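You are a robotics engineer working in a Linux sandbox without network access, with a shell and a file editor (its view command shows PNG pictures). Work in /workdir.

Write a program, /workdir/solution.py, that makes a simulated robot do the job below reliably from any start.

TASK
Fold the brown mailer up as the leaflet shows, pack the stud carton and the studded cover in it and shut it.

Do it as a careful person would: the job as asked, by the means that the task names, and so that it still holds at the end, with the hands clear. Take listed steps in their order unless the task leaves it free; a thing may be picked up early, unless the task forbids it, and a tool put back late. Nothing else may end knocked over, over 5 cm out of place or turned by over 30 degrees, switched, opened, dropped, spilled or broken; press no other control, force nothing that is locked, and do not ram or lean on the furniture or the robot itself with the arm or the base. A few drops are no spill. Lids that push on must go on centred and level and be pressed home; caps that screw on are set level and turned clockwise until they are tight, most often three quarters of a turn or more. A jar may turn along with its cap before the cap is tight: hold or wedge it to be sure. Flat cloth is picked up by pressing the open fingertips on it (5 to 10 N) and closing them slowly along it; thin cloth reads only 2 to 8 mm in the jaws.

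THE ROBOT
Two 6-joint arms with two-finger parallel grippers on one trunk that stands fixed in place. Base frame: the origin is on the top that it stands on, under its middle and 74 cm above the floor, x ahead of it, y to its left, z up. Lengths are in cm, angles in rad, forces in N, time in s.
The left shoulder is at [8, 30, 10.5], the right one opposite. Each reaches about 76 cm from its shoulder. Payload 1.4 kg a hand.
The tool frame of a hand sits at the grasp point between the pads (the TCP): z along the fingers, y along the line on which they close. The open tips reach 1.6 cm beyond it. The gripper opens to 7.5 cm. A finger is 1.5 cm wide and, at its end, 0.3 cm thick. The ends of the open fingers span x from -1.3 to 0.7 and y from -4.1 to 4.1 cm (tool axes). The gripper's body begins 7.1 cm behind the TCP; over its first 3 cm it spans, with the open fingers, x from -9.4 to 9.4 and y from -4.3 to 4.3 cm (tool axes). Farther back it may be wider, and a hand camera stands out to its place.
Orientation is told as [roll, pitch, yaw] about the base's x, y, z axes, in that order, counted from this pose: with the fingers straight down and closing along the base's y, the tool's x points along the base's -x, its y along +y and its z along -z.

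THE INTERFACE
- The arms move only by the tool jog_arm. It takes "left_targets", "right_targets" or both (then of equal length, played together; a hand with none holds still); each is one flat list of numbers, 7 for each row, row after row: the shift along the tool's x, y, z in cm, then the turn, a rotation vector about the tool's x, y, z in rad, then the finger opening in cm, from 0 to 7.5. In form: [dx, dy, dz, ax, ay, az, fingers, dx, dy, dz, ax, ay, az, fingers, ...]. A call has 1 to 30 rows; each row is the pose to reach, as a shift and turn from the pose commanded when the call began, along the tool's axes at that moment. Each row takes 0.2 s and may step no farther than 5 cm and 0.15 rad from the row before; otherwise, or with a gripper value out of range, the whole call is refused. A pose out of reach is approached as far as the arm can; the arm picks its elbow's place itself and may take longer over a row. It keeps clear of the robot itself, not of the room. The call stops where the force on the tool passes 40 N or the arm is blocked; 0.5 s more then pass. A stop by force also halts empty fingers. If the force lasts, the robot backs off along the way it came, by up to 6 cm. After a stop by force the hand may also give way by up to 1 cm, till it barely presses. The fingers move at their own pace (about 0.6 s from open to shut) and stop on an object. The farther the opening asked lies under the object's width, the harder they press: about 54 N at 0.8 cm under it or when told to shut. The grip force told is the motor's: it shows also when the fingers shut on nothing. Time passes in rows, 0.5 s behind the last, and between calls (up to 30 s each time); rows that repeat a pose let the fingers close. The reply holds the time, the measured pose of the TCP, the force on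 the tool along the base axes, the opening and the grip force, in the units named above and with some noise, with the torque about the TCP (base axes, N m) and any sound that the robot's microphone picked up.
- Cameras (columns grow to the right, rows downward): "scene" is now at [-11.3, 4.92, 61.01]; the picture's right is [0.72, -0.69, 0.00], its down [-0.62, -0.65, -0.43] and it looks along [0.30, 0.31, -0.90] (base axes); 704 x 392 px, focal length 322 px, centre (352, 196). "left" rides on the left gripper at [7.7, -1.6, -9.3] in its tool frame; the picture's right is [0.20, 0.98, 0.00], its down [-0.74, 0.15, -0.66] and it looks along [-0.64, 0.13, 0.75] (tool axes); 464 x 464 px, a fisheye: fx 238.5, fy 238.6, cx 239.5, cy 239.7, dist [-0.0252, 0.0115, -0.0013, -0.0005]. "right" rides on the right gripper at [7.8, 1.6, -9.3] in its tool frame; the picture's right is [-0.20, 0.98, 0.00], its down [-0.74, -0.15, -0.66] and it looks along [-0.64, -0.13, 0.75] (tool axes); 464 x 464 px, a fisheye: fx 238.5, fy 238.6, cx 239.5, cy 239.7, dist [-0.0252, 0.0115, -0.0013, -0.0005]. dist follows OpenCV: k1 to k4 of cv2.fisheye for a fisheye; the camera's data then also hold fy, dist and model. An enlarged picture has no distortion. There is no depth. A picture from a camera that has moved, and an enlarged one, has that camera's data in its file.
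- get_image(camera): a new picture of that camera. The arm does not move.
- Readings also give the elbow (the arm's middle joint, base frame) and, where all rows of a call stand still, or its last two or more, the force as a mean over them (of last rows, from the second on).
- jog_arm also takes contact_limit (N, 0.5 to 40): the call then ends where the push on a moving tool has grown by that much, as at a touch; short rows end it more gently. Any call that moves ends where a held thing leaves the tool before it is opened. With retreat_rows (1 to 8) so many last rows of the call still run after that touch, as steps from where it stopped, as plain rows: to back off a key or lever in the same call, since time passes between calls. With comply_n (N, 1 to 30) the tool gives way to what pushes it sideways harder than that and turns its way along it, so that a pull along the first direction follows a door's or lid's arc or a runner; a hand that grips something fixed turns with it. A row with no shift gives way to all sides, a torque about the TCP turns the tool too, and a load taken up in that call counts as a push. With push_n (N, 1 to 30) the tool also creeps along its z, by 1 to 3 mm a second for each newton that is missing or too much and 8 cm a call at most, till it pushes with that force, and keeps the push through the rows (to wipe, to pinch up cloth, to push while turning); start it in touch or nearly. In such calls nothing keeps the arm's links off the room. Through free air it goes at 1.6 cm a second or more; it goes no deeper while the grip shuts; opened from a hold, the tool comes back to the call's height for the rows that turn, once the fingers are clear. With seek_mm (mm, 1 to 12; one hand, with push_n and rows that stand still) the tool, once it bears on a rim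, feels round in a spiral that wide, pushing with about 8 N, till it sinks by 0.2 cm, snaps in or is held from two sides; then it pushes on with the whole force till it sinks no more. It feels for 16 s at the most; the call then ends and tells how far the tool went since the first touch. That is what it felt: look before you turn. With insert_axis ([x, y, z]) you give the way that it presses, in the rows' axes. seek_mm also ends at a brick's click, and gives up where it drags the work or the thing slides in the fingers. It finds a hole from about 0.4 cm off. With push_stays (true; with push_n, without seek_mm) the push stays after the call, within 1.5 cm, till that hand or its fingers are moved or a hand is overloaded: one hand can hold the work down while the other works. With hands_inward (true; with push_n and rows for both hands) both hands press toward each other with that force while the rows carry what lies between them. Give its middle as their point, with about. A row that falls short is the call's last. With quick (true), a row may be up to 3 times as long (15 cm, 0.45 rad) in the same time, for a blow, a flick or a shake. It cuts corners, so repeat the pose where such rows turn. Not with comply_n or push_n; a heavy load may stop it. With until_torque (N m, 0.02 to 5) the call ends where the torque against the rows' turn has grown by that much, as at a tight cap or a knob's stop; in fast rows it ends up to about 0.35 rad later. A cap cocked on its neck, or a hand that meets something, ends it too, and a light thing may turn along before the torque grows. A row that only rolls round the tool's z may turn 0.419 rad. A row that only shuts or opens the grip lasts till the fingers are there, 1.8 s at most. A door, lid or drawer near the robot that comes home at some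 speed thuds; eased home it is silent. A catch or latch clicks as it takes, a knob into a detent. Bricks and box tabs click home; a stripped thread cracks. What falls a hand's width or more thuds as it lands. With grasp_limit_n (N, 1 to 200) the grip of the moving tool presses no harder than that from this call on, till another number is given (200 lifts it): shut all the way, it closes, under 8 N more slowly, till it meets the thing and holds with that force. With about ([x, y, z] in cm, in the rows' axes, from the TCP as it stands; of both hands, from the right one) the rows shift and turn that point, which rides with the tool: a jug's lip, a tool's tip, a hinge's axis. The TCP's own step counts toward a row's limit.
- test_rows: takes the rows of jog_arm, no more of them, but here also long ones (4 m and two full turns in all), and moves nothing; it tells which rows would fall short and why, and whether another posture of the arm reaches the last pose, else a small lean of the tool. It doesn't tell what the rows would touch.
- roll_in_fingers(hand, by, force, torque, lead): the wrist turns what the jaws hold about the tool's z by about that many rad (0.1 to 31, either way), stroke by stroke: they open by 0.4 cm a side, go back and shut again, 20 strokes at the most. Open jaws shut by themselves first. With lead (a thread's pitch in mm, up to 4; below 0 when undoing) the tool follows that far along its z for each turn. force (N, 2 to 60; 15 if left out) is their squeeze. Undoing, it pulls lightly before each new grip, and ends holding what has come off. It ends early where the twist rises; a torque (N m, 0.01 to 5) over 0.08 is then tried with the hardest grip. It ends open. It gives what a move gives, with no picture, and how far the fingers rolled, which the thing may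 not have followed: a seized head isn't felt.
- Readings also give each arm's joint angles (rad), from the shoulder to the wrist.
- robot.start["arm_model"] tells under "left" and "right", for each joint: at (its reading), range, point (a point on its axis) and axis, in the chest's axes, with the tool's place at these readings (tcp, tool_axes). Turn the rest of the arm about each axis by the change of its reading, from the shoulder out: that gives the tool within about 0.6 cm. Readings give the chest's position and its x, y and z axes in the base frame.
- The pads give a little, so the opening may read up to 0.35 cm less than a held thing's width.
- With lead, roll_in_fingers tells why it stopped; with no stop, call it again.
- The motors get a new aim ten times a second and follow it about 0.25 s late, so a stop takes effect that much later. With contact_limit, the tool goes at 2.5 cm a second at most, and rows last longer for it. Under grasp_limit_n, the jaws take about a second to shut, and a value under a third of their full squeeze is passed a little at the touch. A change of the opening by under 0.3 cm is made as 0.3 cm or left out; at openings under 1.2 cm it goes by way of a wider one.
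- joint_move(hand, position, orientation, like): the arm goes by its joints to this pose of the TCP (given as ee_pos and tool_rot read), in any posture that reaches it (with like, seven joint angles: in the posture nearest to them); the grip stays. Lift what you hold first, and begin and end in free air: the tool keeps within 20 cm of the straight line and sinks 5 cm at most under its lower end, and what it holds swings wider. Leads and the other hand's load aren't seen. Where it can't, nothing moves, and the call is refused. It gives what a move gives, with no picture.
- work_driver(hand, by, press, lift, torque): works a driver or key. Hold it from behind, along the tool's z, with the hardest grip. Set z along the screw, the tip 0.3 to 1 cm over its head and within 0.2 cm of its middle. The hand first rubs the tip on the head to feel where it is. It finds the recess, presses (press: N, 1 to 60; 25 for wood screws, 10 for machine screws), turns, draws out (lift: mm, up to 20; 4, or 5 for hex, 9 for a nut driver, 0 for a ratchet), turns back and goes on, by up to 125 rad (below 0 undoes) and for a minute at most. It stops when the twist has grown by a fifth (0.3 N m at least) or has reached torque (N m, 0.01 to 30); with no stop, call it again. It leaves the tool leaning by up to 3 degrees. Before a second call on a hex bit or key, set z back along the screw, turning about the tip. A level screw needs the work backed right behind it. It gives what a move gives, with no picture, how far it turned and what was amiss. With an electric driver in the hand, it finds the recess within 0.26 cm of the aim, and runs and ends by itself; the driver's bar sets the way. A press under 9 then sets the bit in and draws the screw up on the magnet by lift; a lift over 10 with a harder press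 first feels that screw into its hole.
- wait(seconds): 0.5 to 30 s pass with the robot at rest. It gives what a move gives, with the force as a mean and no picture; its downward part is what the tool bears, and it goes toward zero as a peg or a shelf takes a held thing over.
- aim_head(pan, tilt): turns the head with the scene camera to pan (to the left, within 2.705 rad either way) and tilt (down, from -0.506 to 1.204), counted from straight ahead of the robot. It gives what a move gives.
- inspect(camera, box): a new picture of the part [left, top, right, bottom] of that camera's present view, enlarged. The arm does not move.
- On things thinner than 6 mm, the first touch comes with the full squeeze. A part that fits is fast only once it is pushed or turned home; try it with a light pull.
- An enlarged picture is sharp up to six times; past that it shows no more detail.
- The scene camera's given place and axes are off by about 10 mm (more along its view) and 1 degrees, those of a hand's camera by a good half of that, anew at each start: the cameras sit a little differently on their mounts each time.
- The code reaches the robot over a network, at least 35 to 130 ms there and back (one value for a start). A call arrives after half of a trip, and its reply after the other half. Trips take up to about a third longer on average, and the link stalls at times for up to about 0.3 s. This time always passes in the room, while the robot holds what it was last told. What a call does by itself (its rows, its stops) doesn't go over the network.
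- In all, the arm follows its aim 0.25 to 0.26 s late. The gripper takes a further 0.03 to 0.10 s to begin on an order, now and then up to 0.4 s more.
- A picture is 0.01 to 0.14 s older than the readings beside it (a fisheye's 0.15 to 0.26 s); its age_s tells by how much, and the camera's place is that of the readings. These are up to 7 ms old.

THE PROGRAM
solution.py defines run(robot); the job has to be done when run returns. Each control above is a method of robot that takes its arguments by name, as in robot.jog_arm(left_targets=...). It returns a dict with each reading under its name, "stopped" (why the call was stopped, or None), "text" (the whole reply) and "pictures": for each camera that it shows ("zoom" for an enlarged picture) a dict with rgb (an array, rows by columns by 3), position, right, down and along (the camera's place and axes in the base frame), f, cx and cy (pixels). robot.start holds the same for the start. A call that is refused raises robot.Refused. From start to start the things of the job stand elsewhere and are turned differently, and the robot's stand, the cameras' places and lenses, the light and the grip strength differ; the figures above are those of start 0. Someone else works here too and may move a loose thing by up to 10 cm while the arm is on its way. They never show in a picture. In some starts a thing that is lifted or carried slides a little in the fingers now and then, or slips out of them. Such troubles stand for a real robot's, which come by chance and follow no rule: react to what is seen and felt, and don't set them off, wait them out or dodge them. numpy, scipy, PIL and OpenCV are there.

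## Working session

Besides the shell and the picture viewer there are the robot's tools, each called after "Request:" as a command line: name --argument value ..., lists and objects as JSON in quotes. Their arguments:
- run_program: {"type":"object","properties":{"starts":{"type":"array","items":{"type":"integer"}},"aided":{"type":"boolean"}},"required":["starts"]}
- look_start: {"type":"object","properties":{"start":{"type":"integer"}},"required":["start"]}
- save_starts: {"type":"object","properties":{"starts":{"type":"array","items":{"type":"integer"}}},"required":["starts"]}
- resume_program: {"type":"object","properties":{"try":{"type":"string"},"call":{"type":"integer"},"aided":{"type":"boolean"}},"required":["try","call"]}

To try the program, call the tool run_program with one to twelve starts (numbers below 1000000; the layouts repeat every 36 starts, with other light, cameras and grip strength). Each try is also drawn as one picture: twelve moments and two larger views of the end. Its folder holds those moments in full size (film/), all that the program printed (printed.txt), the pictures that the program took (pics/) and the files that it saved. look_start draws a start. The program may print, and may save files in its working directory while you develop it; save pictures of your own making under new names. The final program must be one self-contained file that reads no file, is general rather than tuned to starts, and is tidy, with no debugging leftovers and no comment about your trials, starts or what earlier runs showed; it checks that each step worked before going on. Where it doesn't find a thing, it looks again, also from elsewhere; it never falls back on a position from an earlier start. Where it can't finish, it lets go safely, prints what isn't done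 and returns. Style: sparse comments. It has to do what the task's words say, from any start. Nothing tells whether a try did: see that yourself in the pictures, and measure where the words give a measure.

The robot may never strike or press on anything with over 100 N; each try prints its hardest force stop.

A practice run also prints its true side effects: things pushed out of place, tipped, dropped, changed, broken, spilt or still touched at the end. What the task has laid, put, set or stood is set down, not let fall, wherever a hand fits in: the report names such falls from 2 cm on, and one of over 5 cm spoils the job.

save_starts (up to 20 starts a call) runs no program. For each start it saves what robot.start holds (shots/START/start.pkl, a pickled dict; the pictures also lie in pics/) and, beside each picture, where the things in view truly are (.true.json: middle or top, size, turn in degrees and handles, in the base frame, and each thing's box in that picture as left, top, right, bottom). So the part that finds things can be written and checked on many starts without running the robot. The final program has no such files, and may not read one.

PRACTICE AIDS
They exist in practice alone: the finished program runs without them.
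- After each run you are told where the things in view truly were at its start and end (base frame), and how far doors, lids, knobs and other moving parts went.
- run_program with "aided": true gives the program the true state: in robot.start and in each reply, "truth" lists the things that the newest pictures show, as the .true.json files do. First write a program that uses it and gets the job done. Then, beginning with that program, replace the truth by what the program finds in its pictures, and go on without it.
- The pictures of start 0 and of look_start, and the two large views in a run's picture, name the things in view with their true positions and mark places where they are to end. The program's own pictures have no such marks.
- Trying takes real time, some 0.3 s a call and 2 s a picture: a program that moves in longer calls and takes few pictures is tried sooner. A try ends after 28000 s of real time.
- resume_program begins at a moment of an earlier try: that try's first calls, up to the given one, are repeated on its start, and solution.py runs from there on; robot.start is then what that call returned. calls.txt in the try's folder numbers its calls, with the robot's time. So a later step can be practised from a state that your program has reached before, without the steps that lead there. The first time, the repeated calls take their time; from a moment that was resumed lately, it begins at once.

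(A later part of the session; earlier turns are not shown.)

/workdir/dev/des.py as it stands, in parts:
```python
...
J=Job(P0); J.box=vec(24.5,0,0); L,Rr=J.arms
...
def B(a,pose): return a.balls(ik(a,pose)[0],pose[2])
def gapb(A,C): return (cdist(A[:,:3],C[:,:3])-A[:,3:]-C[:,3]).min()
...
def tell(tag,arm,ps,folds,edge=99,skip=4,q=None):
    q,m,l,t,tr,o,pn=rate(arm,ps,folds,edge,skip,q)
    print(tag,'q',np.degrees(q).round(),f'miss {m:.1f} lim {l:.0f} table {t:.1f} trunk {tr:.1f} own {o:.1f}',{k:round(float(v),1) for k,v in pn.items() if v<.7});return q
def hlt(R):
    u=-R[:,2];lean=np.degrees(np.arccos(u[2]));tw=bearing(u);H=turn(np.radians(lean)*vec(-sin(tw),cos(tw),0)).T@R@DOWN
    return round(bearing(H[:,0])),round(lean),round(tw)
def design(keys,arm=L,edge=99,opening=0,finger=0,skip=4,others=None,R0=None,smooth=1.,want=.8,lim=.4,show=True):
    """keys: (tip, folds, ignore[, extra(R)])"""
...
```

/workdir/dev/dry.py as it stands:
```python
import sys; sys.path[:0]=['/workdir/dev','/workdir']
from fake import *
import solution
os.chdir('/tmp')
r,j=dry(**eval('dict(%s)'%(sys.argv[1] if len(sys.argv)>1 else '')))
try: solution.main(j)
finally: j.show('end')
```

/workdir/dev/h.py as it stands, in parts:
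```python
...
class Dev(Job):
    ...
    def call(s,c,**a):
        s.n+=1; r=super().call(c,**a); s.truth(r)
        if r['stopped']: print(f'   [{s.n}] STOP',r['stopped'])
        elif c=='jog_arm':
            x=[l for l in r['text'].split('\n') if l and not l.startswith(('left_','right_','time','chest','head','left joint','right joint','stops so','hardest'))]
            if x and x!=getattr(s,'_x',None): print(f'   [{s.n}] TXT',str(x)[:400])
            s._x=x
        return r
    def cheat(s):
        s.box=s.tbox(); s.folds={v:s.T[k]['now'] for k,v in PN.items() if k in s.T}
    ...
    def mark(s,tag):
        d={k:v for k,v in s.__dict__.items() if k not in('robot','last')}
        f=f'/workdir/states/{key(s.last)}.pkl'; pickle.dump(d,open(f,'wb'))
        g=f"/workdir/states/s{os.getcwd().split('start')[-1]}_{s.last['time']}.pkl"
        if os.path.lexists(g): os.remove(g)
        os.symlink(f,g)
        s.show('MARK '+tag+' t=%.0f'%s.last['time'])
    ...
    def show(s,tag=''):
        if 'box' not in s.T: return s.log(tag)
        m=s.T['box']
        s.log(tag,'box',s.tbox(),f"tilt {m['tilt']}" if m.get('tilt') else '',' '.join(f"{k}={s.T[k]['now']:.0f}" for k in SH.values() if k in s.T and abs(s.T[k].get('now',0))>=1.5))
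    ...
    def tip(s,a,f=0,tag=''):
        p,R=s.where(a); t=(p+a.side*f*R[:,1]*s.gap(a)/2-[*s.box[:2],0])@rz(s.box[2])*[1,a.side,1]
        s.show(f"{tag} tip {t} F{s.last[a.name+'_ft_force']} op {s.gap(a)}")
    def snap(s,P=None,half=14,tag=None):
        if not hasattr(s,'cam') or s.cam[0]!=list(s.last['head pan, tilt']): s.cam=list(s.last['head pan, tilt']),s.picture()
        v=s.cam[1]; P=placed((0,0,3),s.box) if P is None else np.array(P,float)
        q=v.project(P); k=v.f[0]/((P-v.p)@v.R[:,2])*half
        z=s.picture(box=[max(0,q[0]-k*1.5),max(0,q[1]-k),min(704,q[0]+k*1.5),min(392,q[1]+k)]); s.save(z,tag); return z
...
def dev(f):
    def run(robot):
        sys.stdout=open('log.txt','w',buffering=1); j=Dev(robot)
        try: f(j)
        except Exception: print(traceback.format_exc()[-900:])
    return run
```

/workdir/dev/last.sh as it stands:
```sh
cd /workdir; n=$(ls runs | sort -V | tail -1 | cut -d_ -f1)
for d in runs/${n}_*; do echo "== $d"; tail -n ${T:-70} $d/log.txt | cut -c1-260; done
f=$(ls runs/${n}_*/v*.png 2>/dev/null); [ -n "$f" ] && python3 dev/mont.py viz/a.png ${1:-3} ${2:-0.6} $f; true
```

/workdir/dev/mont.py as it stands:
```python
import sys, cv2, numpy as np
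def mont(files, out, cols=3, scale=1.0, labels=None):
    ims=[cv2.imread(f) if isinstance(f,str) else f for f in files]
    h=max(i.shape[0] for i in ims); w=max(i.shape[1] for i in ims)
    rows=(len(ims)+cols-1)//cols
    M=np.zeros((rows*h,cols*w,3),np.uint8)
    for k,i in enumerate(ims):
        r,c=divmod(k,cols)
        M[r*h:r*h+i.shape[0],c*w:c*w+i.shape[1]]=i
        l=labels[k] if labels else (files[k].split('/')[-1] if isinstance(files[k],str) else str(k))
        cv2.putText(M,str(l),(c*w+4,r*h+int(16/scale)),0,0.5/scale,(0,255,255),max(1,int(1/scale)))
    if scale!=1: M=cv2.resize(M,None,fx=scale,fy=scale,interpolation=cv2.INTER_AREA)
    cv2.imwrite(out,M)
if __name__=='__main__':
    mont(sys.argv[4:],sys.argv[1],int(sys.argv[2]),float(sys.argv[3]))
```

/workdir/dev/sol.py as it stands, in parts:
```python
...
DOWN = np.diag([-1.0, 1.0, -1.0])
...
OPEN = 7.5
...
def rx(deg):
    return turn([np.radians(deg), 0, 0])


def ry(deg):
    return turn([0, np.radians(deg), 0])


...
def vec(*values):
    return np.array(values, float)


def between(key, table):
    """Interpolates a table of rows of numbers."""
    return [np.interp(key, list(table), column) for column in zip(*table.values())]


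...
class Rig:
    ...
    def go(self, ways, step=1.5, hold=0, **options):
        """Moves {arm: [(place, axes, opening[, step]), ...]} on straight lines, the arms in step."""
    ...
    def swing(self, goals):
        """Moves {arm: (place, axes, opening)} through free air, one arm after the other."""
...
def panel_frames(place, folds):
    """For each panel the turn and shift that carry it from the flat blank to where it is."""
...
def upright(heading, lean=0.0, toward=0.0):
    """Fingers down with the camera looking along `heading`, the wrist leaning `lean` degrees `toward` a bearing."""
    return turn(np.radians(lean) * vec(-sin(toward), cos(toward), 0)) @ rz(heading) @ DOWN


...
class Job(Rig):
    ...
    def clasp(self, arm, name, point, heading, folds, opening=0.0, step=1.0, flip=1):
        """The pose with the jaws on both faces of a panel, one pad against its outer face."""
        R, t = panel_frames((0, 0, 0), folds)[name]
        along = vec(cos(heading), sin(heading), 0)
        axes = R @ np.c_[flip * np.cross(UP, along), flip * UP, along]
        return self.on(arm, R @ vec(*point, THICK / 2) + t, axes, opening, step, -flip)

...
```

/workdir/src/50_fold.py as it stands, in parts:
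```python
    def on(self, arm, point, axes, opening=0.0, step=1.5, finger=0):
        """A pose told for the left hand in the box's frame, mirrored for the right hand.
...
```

View /workdir/viz/a.png

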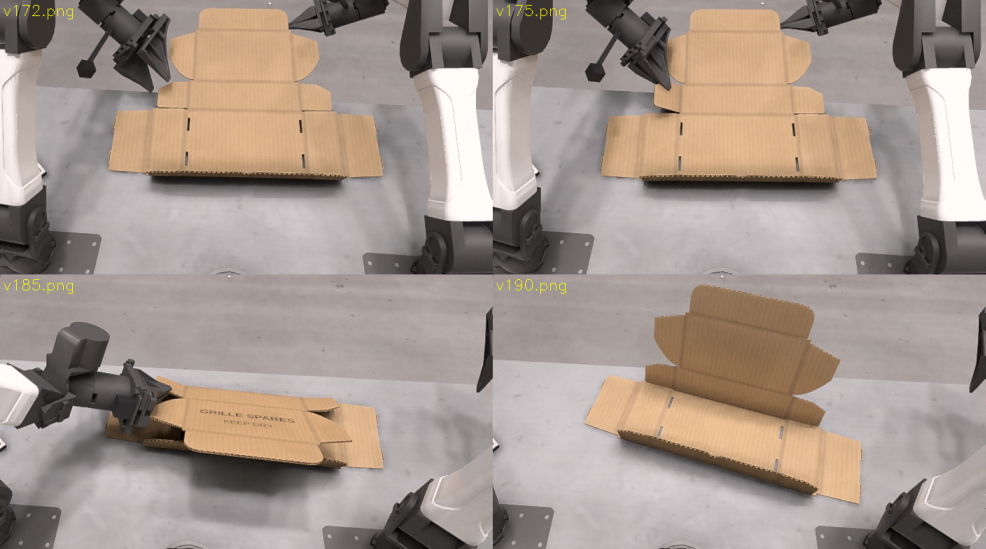

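```bash
cd /workdir; cat > /tmp/a.py <<'E'
import sys; sys.path.insert(0,'/workdir/dev')
from des import *
J.box=vec(26,-5,0)
fo={'front':90,'back':80}
for hd in (-10,-25,-35):
  for fl in (1,-1):
    ps=J.clasp(Rr,'front',(-9,5),hd,fo,0,1,fl)
    tell(f'hold {hd} {fl} {hlt(ps[1])}',Rr,ps,fo)
H=B(Rr,J.clasp(Rr,'front',(-9,5),-25,fo,0,1,1))
for kind,sx in (('front ear',-1),('back ear',1)):
  for R0 in ((0,30,90),(-60,30,120),(30,30,60)):
    keys=[]
    for a in (-25,20,60,100,138):
        f={**fo,(kind,1):max(a,0)}
        R,t=panel_frames((0,0,0),{**fo,(kind,1):a})[kind,1]
        keys.append((R@vec(sx*8.6,14.3,-.5)+t,f,()))
    print(kind,R0); design(keys,L,others=H,R0=R0,skip=2,smooth=2.5)
E
time python3 /tmp/a.py
```

```text
hold -10 1 (90, 10, -90) q [ 57.  -4. 125.  50.  85. -33.] miss 0.0 lim 37 table 5.5 trunk 10.8 own 8.9 {'front': -0.5}
hold -10 -1 (-90, 10, -90) q [ 41. -18. 141.  51.  82. 117.] miss 5.3 lim 0 table 4.9 trunk 11.8 own 8.6 {'front': -0.8, ('front ear', -1): 0.1}
hold -25 1 (90, 25, -90) q [ 50. -16. 137.  39.  74. -37.] miss 0.0 lim 37 table 5.4 trunk 11.7 own 7.1 {'front': -0.3}
hold -25 -1 (-90, 25, -90) q [ 31. -24. 151.  40.  69. 117.] miss 2.2 lim 0 table 4.1 trunk 14.7 own 7.4 {'front': -0.6, ('front ear', -1): -0.4}
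hold -35 1 (90, 35, -90) q [ 44. -22. 144.  33.  66. -40.] miss 0.0 lim 30 table 5.2 trunk 12.5 own 6.6 {'front': -0.5}
hold -35 -1 (-90, 35, -90) q [ 23. -25. 157.  33.  58. 117.] miss 0.1 lim 0 table 2.6 trunk 16.9 own 6.7 {'front': -0.4, ('front ear', -1): -0.5}
front ear (0, 30, 90)
[-8.3 13.7  2.6] (-7, 35, 142) q [ 64. -31. 151.  27. 104.  53.] miss 0.0 lim 23 table 3.4 trunk 5.6 own 10.9 {}
[-5.5 14.3  2.6] (-2, 38, 149) q [ 59. -30. 152.  23. 107.  52.] miss 0.0 lim 22 table 3.4 trunk 6.2 own 11.6 {('front ear', 1): -0.0}
[-3.2 13.   2.6] (11, 38, 145) q [ 51. -26. 151.  17. 100.  59.] miss 0.0 lim 22 table 3.2 trunk 6.0 own 13.2 {('front ear', 1): 0.2}
[-2.3 10.5  2.6] (18, 38, 133) q [ 46. -19. 150.  11.  89.  64.] miss 0.0 lim 24 table 3.1 trunk 6.4 own 14.9 {('front ear', 1): 0.4}
[-3.1  8.1  2.6] (20, 38, 117) q [ 44. -13. 148.   9.  78.  67.] miss 0.0 lim 26 table 2.9 trunk 6.6 own 16.3 {('front ear', 1): 0.3}
cost 1.6
front ear (-60, 30, 120)
[-8.3 13.7  2.6] (-58, 37, 127) q [ 66. -30. 151.  23.  98.   6.] miss 0.0 lim 23 table 3.5 trunk 9.1 own 3.9 {}
[-5.5 14.3  2.6] (-58, 40, 134) q [ 62. -30. 153.  18. 100.   1.] miss 0.0 lim 21 table 3.5 trunk 10.7 own 4.2 {('front ear', 1): -0.0}
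[-3.2 13.   2.6] (-48, 43, 128) q [ 52. -26. 153.  11.  90.   4.] miss 0.0 lim 21 table 3.5 trunk 13.7 own 6.5 {('front ear', 1): 0.1}
[-2.3 10.5  2.6] (-41, 46, 116) q [ 44. -19. 151.   4.  76.   9.] miss 0.0 lim 23 table 3.3 trunk 13.8 own 9.0 {('front ear', 1): 0.2}
[-3.1  8.1  2.6] (-37, 49, 102) q [ 41. -11. 148.   1.  63.  14.] miss 0.0 lim 26 table 3.1 trunk 12.8 own 10.5 {('front ear', 1): 0.3}
cost 2.2
front ear (30, 30, 60)
[-8.3 13.7  2.6] (-3, 35, 80) q [ 32. -10. 143.  33.  58.  34.] miss 0.0 lim 31 table 2.9 trunk 11.4 own 9.3 {('front ear', 1): -0.4}
[-5.5 14.3  2.6] (-1, 38, 109) q [ 33. -24. 152.  20.  68.  38.] miss 0.0 lim 22 table 3.0 trunk 10.8 own 8.7 {('front ear', 1): -0.5}
[-3.2 13.   2.6] (0, 41, 113) q [ 33. -20. 152.  13.  68.  40.] miss 0.0 lim 22 table 3.0 trunk 10.8 own 10.4 {('front ear', 1): 0.2}
[-2.3 10.5  2.6] (-3, 42, 111) q [ 36. -14. 148.   8.  69.  40.] miss 0.0 lim 26 table 3.0 trunk 10.2 own 12.5 {('front ear', 1): 0.5}
[-3.1  8.1  2.6] (-7, 44, 105) q [ 39. -10. 147.   5.  66.  41.] miss 0.0 lim 27 table 2.9 trunk 9.3 own 13.6 {('front ear', 1): 0.6}
cost 8.7
back ear (0, 30, 90)
[ 8.7 13.7  2.2] (23, 41, 88) q [ 14.  21. 114.  35.  50.  40.] miss 0.0 lim 47 table 2.2 trunk 21.8 own 21.1 {}
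[ 5.9 14.3  2.7] (24, 41, 83) q [ 13.  18. 118.  39.  49.  40.] miss 0.0 lim 46 table 2.6 trunk 21.4 own 19.4 {}
[ 3.7 13.   3.1] (27, 47, 83) q [ 14.  15. 125.  32.  44.  45.] miss 0.0 lim 40 table 2.3 trunk 20.9 own 18.3 {}
[ 2.8 10.5  3.2] (28, 54, 86) q [ 17.  14. 133.  16.  38.  54.] miss 0.0 lim 35 table 1.5 trunk 19.5 own 18.0 {}
[3.6 8.1 3.1] (31, 59, 94) q [ 21.  13. 141.  -9.  39.  69.] miss 0.0 lim 33 table 0.8 trunk 18.0 own 18.7 {'back': 0.4, ('back ear', 1): 0.2}
cost 0.9
back ear (-60, 30, 120)
[ 8.7 13.7  2.2] (25, 47, 99) q [ 12.  15. 126.  18.  47.  45.] miss 0.0 lim 44 table 2.1 trunk 21.3 own 19.1 {('back ear', 1): 0.6}
[ 5.9 14.3  2.7] (26, 48, 95) q [ 11.  12. 130.  21.  44.  45.] miss 0.0 lim 41 table 2.5 trunk 21.0 own 17.1 {('back ear', 1): 0.6}
[ 3.7 13.   3.1] (28, 50, 93) q [ 14.   9. 135.  17.  43.  50.] miss 0.0 lim 39 table 2.7 trunk 19.6 own 16.5 {}
[ 2.8 10.5  3.2] (30, 54, 92) q [ 18.  10. 139.   7.  40.  59.] miss 0.0 lim 35 table 1.9 trunk 18.3 own 17.4 {}
[3.6 8.1 3.1] (36, 57, 96) q [ 21.  11. 142.  -9.  42.  73.] miss 0.0 lim 31 table 1.0 trunk 17.7 own 19.4 {'back': 0.6, ('back ear', 1): 0.3}
cost 0.5
back ear (30, 30, 60)
[ 8.7 13.7  2.2] (45, 36, 84) q [ 14.  21. 113.  40.  54.  61.] miss 0.0 lim 47 table 2.2 trunk 21.8 own 24.4 {}
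[ 5.9 14.3  2.7] (46, 37, 78) q [ 13.  19. 117.  44.  53.  60.] miss 0.0 lim 43 table 2.3 trunk 21.5 own 21.9 {('back ear', 1): 0.5}
[ 3.7 13.   3.1] (48, 40, 82) q [ 16.  12. 126.  35.  50.  66.] miss 0.0 lim 47 table 2.2 trunk 20.5 own 20.1 {}
[ 2.8 10.5  3.2] (50, 44, 90) q [ 20.   7. 135.  19.  49.  77.] miss 0.0 lim 39 table 1.9 trunk 19.4 own 19.9 {}
[3.6 8.1 3.1] (53, 47, 101) q [ 25.   5. 142.   1.  54.  89.] miss 0.0 lim 28 table 1.7 trunk 17.9 own 19.8 {('back ear', 1): 0.5}
cost 0.2
real	0m3.972s
user	0m4.013s
sys	0m0.075s
```

```bash
cd /workdir; cat >> src/50_fold.py <<'E'

    def handle(self, arm, opening=0.0, up=0.0, roll=0.0, step=1.0):
        """The pose in which a hand holds the front wall from above; `roll` lifts the box's other end."""
        tilt, pivot = rx(-roll), vec(0, 10.8, 0)
        point = vec(-6.15 - 0.15 * opening, 5 + 0.4 * up, 3 + up)
        return self.on(arm, pivot + tilt @ (point - pivot), tilt @ upright(-90, 25, 90), opening, step)

    def take_hold(self, arm):
        self.swing({arm: self.handle(arm, 5, 6)})
        self.go({arm: [self.handle(arm, 5), self.handle(arm, step=0.4)]}, hold=2)
        self.folds["front"] = 90
        self.tip(arm, 0, "held")

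    def carry(self, arm, goal):
        way = []
        for self.box in np.linspace(self.box, goal, 4)[1:]:
            way.append(self.handle(arm))
        self.go({arm: way})

    def fold_ears(self, hand):
        sweeps = {("back ear", 8.6): {-35: (45, 37, 84), 60: (48, 40, 82), 145: (53, 47, 100)},
                  ("front ear", -8.6): {-35: (-7, 35, 142), 60: (11, 38, 140), 145: (20, 38, 112)}}
        for (kind, x), postures in sweeps.items():
            def at(angle, up=0.0, step=1.0):
                R, t = panel_frames((0, 0, 0), {**self.folds, (kind, 1): angle})[kind, 1]
                return self.on(hand, R @ vec(x, 14.3, -0.5) + t + up * vec(0, 0.7, 1),
                               upright(*between(angle, postures)), 0, step)

            self.swing({hand: at(-35, 4)})
            self.go({hand: [at(angle) for angle in np.linspace(-35, 145, 10)]})
            self.call("wait", seconds=5)
            self.tip(hand, 0, kind)
            self.go({hand: [at(110), at(85), at(60, 1), at(60, 5, 2)]})
            self.folds[kind, hand.side] = 80
            self.show(kind)

    def roll_side(self, hand, holder):
        def at(y, z, lean, opening=0.0, step=1.0):
            return self.on(hand, (0, y, z), rx(-lean) @ ry(-28) @ DOWN, opening, step, finger=-1)

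        self.swing({hand: at(26, 3.5, 55)})
        self.go({holder: [self.handle(holder, roll=9, step=0.3)]})
        self.show("rolled"); self.snap(half=18)
        self.go({hand: [at(24.5, 1.2, 55), at(21.5, 1.2, 55)]})
        self.go({hand: [at(20.5, 4.5, 55)], holder: [self.handle(holder, step=0.3)]})
        self.show("under")
        self.go({hand: [at(17.8, 7.8, 50), at(14, 9.8, 40), at(10.5, 9.8, 22), at(8, 8.5, 5, 3)]})
        self.tip(hand, -1, "up")
        self.go({hand: [at(7.8, 7.6, 0, OPEN), at(8, 5, 0, OPEN, 0.5)]})
        self.tip(hand, -1, "caged"); self.snap(half=18)
        self.go({hand: [at(8, 4.5, 0, 3.2, 0.4)]})
        self.tip(hand, -1, "backed")
        self.go({hand: [at(8.6, 2.5, 0, 2.4, 0.3)]})
        self.tip(hand, -1, "low"); self.snap(half=18)
        self.go({hand: [at(10.1, 2.5, 0, 0.8, 0.15)]}, hold=2)
        self.tip(hand, -1, "squeezed"); self.snap(half=18)
        self.go({hand: [at(8.5, 2.5, 0, 4), at(8.5, 9, 0, 4)]})
        self.show("side")
E
cat > solution.py <<'E'
import sys; sys.path.insert(0,'/workdir/dev')
from h import *
def main(j):
    j.cheat(); j.take_hold(j.right); j.carry(j.right,vec(27,-5,10)); j.show('carried')
    j.fold_ears(j.left); j.mark('ears'); j.snap(half=18)
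    j.roll_side(j.left,j.right); j.mark('side'); j.snap(half=18)
run=dev(main)
E
python3 dev/dry.py "box=(24.2,-6,-14),edge=38,angles={'FW':81,'BW':79}" 2>&1 | cut -c1-220
```

```text
[2] t=8.2 held tip [-6.23  5.1   2.86] F[0, 0, 0] op 0.28 box [ 24.1  -6.  -14.1]  FW=90 BW=77
        hits r.f0/FW:2.2 r.f0'/FW:1.8 r.f1/FW:2.2 r.f1'/FW:1.7
[3] t=9.9 carried box [27.  -5.   9.8] tilt 1 FW=89 BW=76
        hits r.f0/FW:6.1 r.f0'/FW:6.2 r.f1/FW:5.6 r.f1'/FW:6.2
[6] t=22.9 back ear tip [3.8  7.87 2.86] F[0, 0, 0] op -0.0 box [27.2 -5.   9.6] tilt 1 FW=89 BW=72 lBE=133
        hits r.f0/FW:6.2 r.f0'/FW:6.3 r.f1/FW:6.0 r.f1'/FW:5.8 l.f0/lBE:0.3 l.f1/lBE:1.3
[7] t=25.6 back ear box [27.2 -5.   9.7] tilt 1 FW=89 BW=76 lBE=79
        hits r.f0/FW:2.2 r.f0'/FW:2.1 r.f1/FW:3.0 r.f1'/FW:2.1 l.f1/lBE:1.2
[10] t=39.0 front ear tip [-3.22  7.8   2.55] F[0, 0, 0] op -0.0 box [27.  -5.1 10.2] tilt 1 FW=89 BW=77 lFE=140 lBE=79
        hits r.f0/FW:5.7 r.f0'/FW:5.8 r.f1/FW:4.9 r.f1'/FW:5.4 l.f0/lFE:0.1 l.f1/lFE:1.9
[11] t=41.7 front ear box [27.  -5.1 10.2] tilt 1 FW=89 BW=77 lFE=82 lBE=79
        hits r.f0/FW:3.9 r.f0'/FW:3.0 r.f1/FW:4.0 r.f1'/FW:4.1 l.f1/lFE:0.7
[11] t=41.7 ears box [27.  -5.1 10.2] tilt 1 FW=89 BW=77 lFE=82 lBE=79
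[13] t=45.7 rolled box [27.1 -5.4 10.1] tilt 6 FW=90 BW=77 lFE=82 lBE=79 rOW=2 rWT=3
        hits r.f0/FW:3.8 r.f0'/FW:3.0 r.f1/FW:4.1 r.f1'/FW:3.9
[13] t=45.7 end box [27.1 -5.4 10.1] tilt 6 FW=90 BW=77 lFE=82 lBE=79 rOW=2 rWT=3
Traceback (most recent call last):
  File "/workdir/dev/dry.py", line 6, in <module>
    try: solution.main(j)
         ~~~~~~~~~~~~~^^^
  File "/workdir/solution.py", line 6, in main
    j.roll_side(j.left,j.right); j.mark('side'); j.snap(half=18)
    ~~~~~~~~~~~^^^^^^^^^^^^^^^^
  File "/workdir/dev/sol.py", line 819, in roll_side
    self.go({hand: [at(24.5, 1.2, 55), at(21.5, 1.2, 55)]})
    ~~~~~~~^^^^^^^^^^^^^^^^^^^^^^^^^^^^^^^^^^^^^^^^^^^^^^^^
  File "/workdir/dev/sol.py", line 239, in go
    rows[arm] += zip(arm.line(q, goal, count), np.linspace(opening, goal[2], count + 1)[1:])
                     ~~~~~~~~^^^^^^^^^^^^^^^^
  File "/workdir/dev/sol.py", line 169, in line
    raise Failed(f"the {self.name} arm cannot reach {np.round(goal[0], 1)}")
sol.Failed: the left arm cannot reach [22.7 19.1  1.2]
```

```bash
cd /workdir; cat > /tmp/a.py <<'E'
import sys; sys.path.insert(0,'/workdir/dev')
from des import *
fo={'front':90,'back':78}
for box in ((27,-5,10),(27,-8,0),(28,-8,-10),(27,-10,0)):
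  J.box=vec(*box); print(box)
  ps=J.handle(Rr); tell('hold',Rr,ps,fo); H=B(Rr,ps)
  ps=J.handle(Rr,roll=12); tell('hold',Rr,ps,fo)
  for y,z,lean,bk,op in ((25,1.2,50,0,0),(25,1.2,45,15,0),(21.5,1.2,45,15,0),(17.8,7.8,45,20,0),(14,9.8,40,28,0),(8,8.5,5,28,3),(9,2.5,0,28,2)):
    ps=J.on(L,(0,y,z),rx(-lean)@ry(-bk)@DOWN,op,1,-1)
    tell(f'  {y,z,lean,bk} other {gapb(B(L,ps),H):.1f}',L,ps,fo)
E
time python3 /tmp/a.py
```

```text
(27, -5, 10)
hold q [ 43. -11. 133.  44.  69. -54.] miss 0.0 lim 41 table 5.4 trunk 13.5 own 10.4 {'front': -0.3}
hold q [ 33. -17. 137.  43.  56. -62.] miss 0.0 lim 36 table 6.2 trunk 15.6 own 10.1 {'front': 0.1}
  (25, 1.2, 50, 0) other 26.6 q [-13.  -3. 148.  38.  40.  -4.] miss 0.0 lim 26 table 2.0 trunk 20.4 own 0.8 {}
  (25, 1.2, 45, 15) other 26.5 q [-11. -27. 161.  26.  47.  14.] miss 0.0 lim 13 table 2.3 trunk 17.9 own 1.0 {}
  (21.5, 1.2, 45, 15) other 23.3 q [  3. -29. 163.  15.  53.  30.] miss 0.0 lim 11 table 2.3 trunk 16.0 own 4.3 {}
  (17.8, 7.8, 45, 20) other 17.5 q [ 19. -42. 154.  24.  66.  47.] miss 0.0 lim 20 table 6.7 trunk 12.2 own 9.2 {}
  (14, 9.8, 40, 28) other 13.4 q [ 41. -39. 148.  24.  90.  61.] miss 0.0 lim 26 table 6.7 trunk 7.9 own 13.4 {}
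  (8, 8.5, 5, 28) other 4.2 q [ 60.  -0. 111.  54. 114.  68.] miss 0.0 lim 33 table 6.7 trunk 5.8 own 21.3 {}
  (9, 2.5, 0, 28) other 2.7 q [ 60.   6. 118.  46. 116.  68.] miss 0.0 lim 41 table 4.8 trunk 5.8 own 20.8 {}
(27, -8, 0)
hold q [ 42. -19. 139.  43.  72. -45.] miss 0.0 lim 35 table 5.4 trunk 13.8 own 6.8 {'front': -0.3}
hold q [ 31. -27. 144.  42.  59. -53.] miss 0.0 lim 30 table 6.2 trunk 15.6 own 6.3 {'front': 0.1}
  (25, 1.2, 50, 0) other 26.6 q [ -2.  10. 134.  39.  40.  -3.] miss 0.0 lim 37 table 2.0 trunk 22.4 own 6.5 {}
  (25, 1.2, 45, 15) other 26.5 q [ -1.  -9. 150.  19.  47.  13.] miss 0.0 lim 24 table 2.3 trunk 19.7 own 5.1 {}
  (21.5, 1.2, 45, 15) other 23.3 q [  9. -10. 151.  10.  51.  25.] miss 0.0 lim 22 table 2.3 trunk 18.1 own 7.5 {}
  (17.8, 7.8, 45, 20) other 17.5 q [ 20. -23. 146.  18.  60.  40.] miss 0.0 lim 28 table 6.7 trunk 14.2 own 11.3 {}
  (14, 9.8, 40, 28) other 13.4 q [ 37. -26. 142.  17.  80.  51.] miss 0.0 lim 32 table 6.7 trunk 9.8 own 16.0 {}
  (8, 8.5, 5, 28) other 4.2 q [ 59.   4. 107.  49. 111.  56.] miss 0.0 lim 38 table 6.7 trunk 7.0 own 24.0 {}
  (9, 2.5, 0, 28) other 4.2 q [ 60.  11. 113.  41. 114.  56.] miss 0.0 lim 46 table 4.8 trunk 7.0 own 23.6 {}
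(28, -8, -10)
hold q [ 45. -18. 139.  39.  76. -32.] miss 0.0 lim 35 table 5.4 trunk 13.9 own 5.6 {'front': -0.3}
hold q [ 37. -30. 146.  35.  66. -37.] miss 0.0 lim 28 table 6.2 trunk 14.9 own 4.4 {'front': 0.1}
  (25, 1.2, 50, 0) other 26.6 q [  1.  26. 111.  53.  41. -14.] miss 0.0 lim 33 table 2.0 trunk 22.4 own 13.0 {}
  (25, 1.2, 45, 15) other 26.5 q [  0.  10. 130.  29.  44.   2.] miss 0.0 lim 41 table 2.3 trunk 22.0 own 10.3 {}
  (21.5, 1.2, 45, 15) other 23.3 q [  8.   8. 133.  21.  46.  11.] miss 0.0 lim 41 table 2.3 trunk 21.0 own 11.2 {}
  (17.8, 7.8, 45, 20) other 17.5 q [ 16.  -6. 132.  23.  51.  25.] miss 0.0 lim 42 table 6.7 trunk 19.2 own 13.1 {}
  (14, 9.8, 40, 28) other 13.4 q [ 28. -14. 134.  18.  67.  38.] miss 0.0 lim 40 table 6.7 trunk 14.4 own 16.1 {}
  (8, 8.5, 5, 28) other 4.2 q [ 54.   6. 106.  44. 106.  41.] miss 0.0 lim 43 table 6.7 trunk 9.9 own 22.8 {}
  (9, 2.5, 0, 28) other 4.4 q [ 55.  11. 113.  35. 109.  41.] miss 0.0 lim 52 table 4.8 trunk 9.9 own 22.4 {}
(27, -10, 0)
hold q [ 38. -21. 140.  45.  70. -50.] miss 0.0 lim 34 table 5.4 trunk 14.8 own 6.3 {'front': -0.3}
hold q [ 25. -28. 144.  47.  57. -60.] miss 0.0 lim 30 table 6.2 trunk 16.8 own 6.1 {'front': 0.1}
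  (25, 1.2, 50, 0) other 26.6 q [  2.   9. 135.  33.  40.   4.] miss 0.0 lim 37 table 2.0 trunk 21.7 own 7.3 {}
  (25, 1.2, 45, 15) other 26.5 q [  5. -10. 151.  14.  49.  20.] miss 0.0 lim 23 table 2.3 trunk 19.2 own 6.4 {}
  (21.5, 1.2, 45, 15) other 23.3 q [ 14.  -9. 152.   6.  53.  31.] miss 0.0 lim 22 table 2.3 trunk 16.6 own 9.0 {}
  (17.8, 7.8, 45, 20) other 17.5 q [ 25. -21. 145.  15.  63.  44.] miss 0.0 lim 29 table 6.7 trunk 12.9 own 13.0 {}
  (14, 9.8, 40, 28) other 13.4 q [ 41. -23. 140.  15.  83.  54.] miss 0.0 lim 34 table 6.7 trunk 8.8 own 17.8 {}
  (8, 8.5, 5, 28) other 4.2 q [ 60.   8. 102.  50. 112.  58.] miss 0.0 lim 36 table 6.7 trunk 7.1 own 25.9 {}
  (9, 2.5, 0, 28) other 4.0 q [ 61.  14. 108.  43. 114.  58.] miss 0.0 lim 44 table 4.8 trunk 7.1 own 25.5 {}
real	0m0.609s
user	0m0.741s
sys	0m0.072s
```

```bash
cd /workdir; python3 - <<'E'
s=open('src/50_fold.py').read()
s=s.replace("rx(-lean) @ ry(-28) @ DOWN","rx(-lean) @ ry(-np.interp(y, (14, 24), (28, 10))) @ DOWN")
s=s.replace("3.5, 55)","3.5, 48)").replace("1.2, 55)","1.2, 48)").replace("4.5, 55)","4.5, 48)").replace("7.8, 50)","7.8, 48)").replace("roll=9","roll=11")
open('src/50_fold.py','w').write(s)
E
sed -i 's/vec(27,-5,10)/vec(27,-7,-8)/' solution.py
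python3 dev/dry.py "box=(24.2,-6,-14),edge=38,angles={'FW':81,'BW':79}" 2>&1 | cut -c1-220 | sed "s/r.f[01]'*\/FW:[0-9.]* *//g"
```

```text
[2] t=8.2 held tip [-6.23  5.1   2.86] F[0, 0, 0] op 0.28 box [ 24.1  -6.  -14.1]  FW=90 BW=77
        hits 
[3] t=9.9 carried box [27.  -6.9 -8.1] tilt 1 FW=90 BW=76
        hits 
[6] t=23.1 back ear tip [3.86 7.79 3.05] F[0, 0, 0] op -0.0 box [27.1 -7.1 -8.5] tilt 1 FW=89 BW=71 lBE=132
        hits l.f0/lBE:0.3 l.f1/lBE:1.9
[7] t=25.8 back ear box [27.1 -7.1 -8.4] tilt 1 FW=89 BW=76 lBE=79
        hits l.f1/lBE:1.0
[10] t=39.6 front ear tip [-3.28  7.83  2.57] F[0, 0, 0] op -0.0 box [26.9 -7.1 -7.7] tilt 1 FW=89 BW=77 lFE=140 lBE=79
        hits l.f0/lFE:0.1 l.f1/lFE:1.7
[11] t=42.3 front ear box [27.  -7.1 -7.6] tilt 1 FW=89 BW=77 lFE=82 lBE=79
        hits l.f1/lFE:0.7
[11] t=42.3 ears box [27.  -7.1 -7.6] tilt 1 FW=89 BW=77 lFE=82 lBE=79
[13] t=46.1 rolled box [26.9 -7.5 -7.8] tilt 7 FW=90 BW=77 lFE=82 lBE=79 rOW=2 rWT=4
        hits 
[15] t=49.7 under box [27.  -7.2 -8. ] tilt 1 FW=90 BW=77 lFE=82 lBE=79 lOW=19 lWT=14 lIW=12
        hits l.f1/lIW:0.5
[16] t=53.6 up tip [0.02 8.08 8.55] F[0, 0, 0] op 3.0 box [27.  -7.1 -8.1] tilt 2 FW=88 BW=75 lFE=88 lBE=84 lOW=73 lWT=48 lIW=40
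        hits l.f1/lIW:0.4
[17] t=55.9 caged tip [0.56 7.29 5.96] F[0, 0, 0] op 7.5 box [27.2 -7.2 -8. ] tilt 1 FW=90 BW=86 lFE=88 lBE=90 lOW=72 lWT=50 lIW=69
        hits l.f1/lIW:3.9
[18] t=57.6 backed tip [0.35 7.91 4.85] F[0, 0, 0] op 3.22 box [27.1 -7.2 -8.1] tilt 1 FW=90 BW=79 lFE=89 lBE=89 lOW=88 lWT=61 lIW=72
        hits l.f1/lIW:3.3 l.f0/lOW:2.9 l.f0/lWT:0.4
[19] t=59.5 low tip [0.3  8.53 2.83] F[0, 0, 0] op 2.42 box [27.1 -7.2 -8.1] tilt 1 FW=90 BW=83 lFE=90 lBE=90 lOW=89 lWT=79 lIW=82
        hits l.f0/lOW:1.4 l.f1/lIW:1.2 l.f0'/lOW:0.9
   [20] TXT ['click']
[20] t=61.6 squeezed tip [0.19 9.96 2.64] F[0, 0, 0] op 0.94 box [27.  -7.1 -7.9] tilt 1 FW=89 BW=84 lFE=90 lBE=90 lOW=90 lWT=90 lIW=90
        hits l.f0/lOW:1.7 l.f0'/lOW:1.8 l.f1/lIW:1.8 l.f1'/lIW:1.8
[21] t=63.9 side box [27.1 -7.1 -7.9] tilt 1 FW=89 BW=84 lFE=90 lBE=90 lOW=90 lWT=90 lIW=90
        hits l.f0/lOW:0.3 l.f1/lIW:0.8 l.f1'/lIW:0.1
[21] t=63.9 side box [27.1 -7.1 -7.9] tilt 1 FW=89 BW=84 lFE=90 lBE=90 lOW=90 lWT=90 lIW=90
[21] t=63.9 end box [27.1 -7.1 -7.9] tilt 1 FW=89 BW=84 lFE=90 lBE=90 lOW=90 lWT=90 lIW=90
```

Request:
resume_program --try "042_start13" --call 189 --aided true

```text
start 13: the program ran to its end; ended at 466 s after 22 calls; force stops 0; side effects: spares box front is still touched; spares box left side is still touched; spares box left inner is still touched; picture: runs/043_start13/film.png
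truly, at the start (base frame, cm): brown mailer middle [21.8, 1.4, 0.2], turned 79.0 degrees; stud carton middle [9.1, 60.9, 1.0], turned -2.0 degrees; brown mailer inside top [21.4, 1.5, 0.3], turned 79.0 degrees; studded cover middle [19.3, 36.6, 0.9], turned -129.0 degrees; brown mailer left front ear middle [28.2, -13.3, 0.2], turned to -0.0 degrees (shut 90.0, open 0.0); brown mailer left inner wall middle [17.9, -18.8, 0.2], turned to 0.0 degrees (shut 90.0, open 0.0); brown mailer left wall top middle [18.6, -15.6, 0.2], turned to 0.0 degrees (shut 90.0, open 0.0); brown mailer left outer wall middle [19.2, -12.2, 0.2], turned to 0.0 degrees (shut 90.0, open 0.0); brown mailer front wall middle [30.8, -0.3, 0.2], turned to 0.0 degrees (shut 90.0, open 0.0); brown mailer left back ear middle [10.4, -9.9, 0.2], turned to 0.0 degrees (shut 90.0, open 0.0); brown mailer right inner wall middle [25.6, 21.7, 0.2], turned to 0.0 degrees (shut 90.0, open 0.0); brown mailer back wall middle [12.7, 3.1, 0.2], turned to -0.0 degrees (shut 90.0, open 0.0); brown mailer right front ear middle [33.2, 12.7, 0.2], turned to -0.0 degrees (shut 90.0, open 0.0); brown mailer right wall top middle [25.0, 18.4, 0.2], turned to 0.0 degrees (shut 90.0, open 0.0)
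truly, at the end (base frame, cm): brown mailer middle [27.4, -7.2, 0.4], turned -100.0 degrees; stud carton middle [9.1, 60.9, 1.0], turned -2.0 degrees; brown mailer inside top [27.8, -7.3, 0.6], turned -100.0 degrees; studded cover middle [19.3, 36.6, 0.9], turned -129.0 degrees; brown mailer left wall top middle [29.3, 3.4, 6.5], turned to 33.9 degrees (shut 90.0, open 0.0); brown mailer left inner wall middle [28.8, 0.5, 5.7], turned to 79.2 degrees (shut 90.0, open 0.0); brown mailer left outer wall middle [29.3, 3.5, 3.2], turned to 90.2 degrees (shut 90.0, open 0.0); brown mailer left front ear middle [25.9, 3.8, 3.1], turned to 89.7 degrees (shut 90.0, open 0.0); brown mailer front wall middle [21.4, -6.0, 3.4], turned to 89.9 degrees (shut 90.0, open 0.0); brown mailer left back ear middle [33.6, 2.3, 3.8], turned to 93.4 degrees (shut 90.0, open 0.0); brown mailer right front ear middle [19.0, -19.1, 3.6], turned to -0.9 degrees (shut 90.0, open 0.0); brown mailer right outer wall middle [25.0, -20.9, 0.8], turned to 0.8 degrees (shut 90.0, open 0.0); brown mailer left lid wing middle [39.4, 3.1, 11.7], turned to -0.3 degrees (shut 90.0, open 0.0); brown mailer back wall middle [34.4, -8.4, 3.3], turned to 72.2 degrees (shut 90.0, open 0.0); brown mailer right wall top middle [24.4, -24.2, 0.9], turned to 1.2 degrees (shut 90.0, open 0.0); brown mailer lid middle [37.2, -8.6, 11.9], turned to -0.6 degrees (shut 90.0, open 0.0)
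truly, parts that move: brown mailer left front ear turns from 90 (shut) to 0 (open) degrees: -0 at the start, -8.6 to 137.6 on the way, 89.7 at the end; brown mailer left inner wall turns from 90 (shut) to 0 (open) degrees: 0 at the start, 0 to 79.2 on the way, 79.2 at the end; brown mailer left wall top turns from 90 (shut) to 0 (open) degrees: 0 at the start, 0 to 43.7 on the way, 33.9 at the end; brown mailer left outer wall turns from 90 (shut) to 0 (open) degrees: 0 at the start, 0 to 90.4 on the way, 90.2 at the end; brown mailer front wall turns from 90 (shut) to 0 (open) degrees: 0 at the start, 0 to 140.3 on the way, 89.9 at the end; brown mailer left back ear turns from 90 (shut) to 0 (open) degrees: 0 at the start, -16.7 to 135.4 on the way, 93.4 at the end; brown mailer right inner wall turns from 90 (shut) to 0 (open) degrees: 0 at the start, 0 to 1.5 on the way, 1.5 at the end; brown mailer back wall turns from 90 (shut) to 0 (open) degrees: -0 at the start, -0.6 to 139.2 on the way, 72.2 at the end
```

```bash
cd /workdir; sh dev/last.sh 3 0.6
```

```text
== runs/043_start13
[191] held tip [-6.38  5.18  2.17] F[-0.6, -1.4, 0.5] op 0.24 box [ 24.  -6. -15.]  FW=91 BW=76
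[192] carried box [26.7 -7.  -9. ]  FW=90 BW=74
[195] back ear tip [3.75 8.2  2.49] F[3.2, 1.5, -1.6] op 0.0 box [26.5 -7.1 -9. ]  FW=91 BW=75 lBE=133
[196] back ear box [26.5 -7.1 -9. ]  FW=91 BW=72 lBE=77
[199] front ear tip [-3.29  8.3   2.2 ] F[-0.9, 3.0, -0.4] op 0.0 box [ 27.   -7.3 -10. ]  FW=91 BW=72 lFE=137 lBE=77
[200] front ear box [ 26.9  -7.2 -10. ]  FW=90 BW=72 lFE=80 lBE=77
[200] MARK ears t=448 box [ 26.9  -7.2 -10. ]  FW=90 BW=72 lFE=80 lBE=77
[203] rolled box [ 26.9  -7.4 -10. ] tilt 9 FW=91 BW=72 lFE=80 lBE=77 rOW=2 rWT=5 rIW=2
[206] under box [27.3 -6.8 -9. ] tilt 2 FW=89 BW=72 lFE=80 lBE=77 lOW=21 lWT=10 lIW=9 rIW=2
[207] up tip [0.13 8.64 8.94] F[-2.4, 5.5, 0.3] op 3.0 box [ 27.3  -7.2 -10. ] tilt 1 FW=90 BW=72 lFE=90 lBE=94 lOW=90 lWT=33 lIW=13 rIW=2
[208] caged tip [0.41 7.31 6.3 ] F[-2.3, 0.1, 6.0] op 7.49 box [ 27.3  -7.3 -10. ] tilt 1 FW=90 BW=72 lFE=90 lBE=96 lOW=90 lWT=44 lIW=56 rIW=2
[210] backed tip [0.47 7.72 5.89] F[-1.8, 4.7, 5.0] op 3.26 box [ 27.4  -7.2 -10. ] tilt 1 FW=90 BW=72 lFE=90 lBE=92 lOW=89 lWT=36 lIW=76 rIW=2
   [211] TXT ['left hand out of reach, approached as far as the arm can: row 1 (row 1: the arm would meet the other arm; short by 0.7 cm and 0.017 rad)']
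Traceback (most recent call last):
  File "/workdir/dev/h.py", line 79, in run
    try: f(j)
         ~^^^
  File "solution.py", line 6, in main
    j.roll_side(j.left,j.right); j.mark('side'); j.snap(half=18)
    ~~~~~~~~~~~^^^^^^^^^^^^^^^^
  File "/workdir/dev/sol.py", line 828, in roll_side
    self.go({hand: [at(8.6, 2.5, 0, 2.4, 0.3)]})
    ~~~~~~~^^^^^^^^^^^^^^^^^^^^^^^^^^^^^^^^^^^^^
  File "/workdir/dev/sol.py", line 240, in go
    self.play({arm: r[1:] for arm, r in rows.items()}, hold, **options)
    ~~~~~~~~~^^^^^^^^^^^^^^^^^^^^^^^^^^^^^^^^^^^^^^^^^^^^^^^^^^^^^^^^^^
  File "/workdir/dev/h.py", line 48, in play
    return super().play(rows,*a,**k)
           ~~~~~~~~~~~~^^^^^^^^^^^^^
  File "/workdir/dev/sol.py", line 222, in play
    raise Failed(f"a move ended early ({stopped})")
sol.Failed: a move ended early (out of reach)
```

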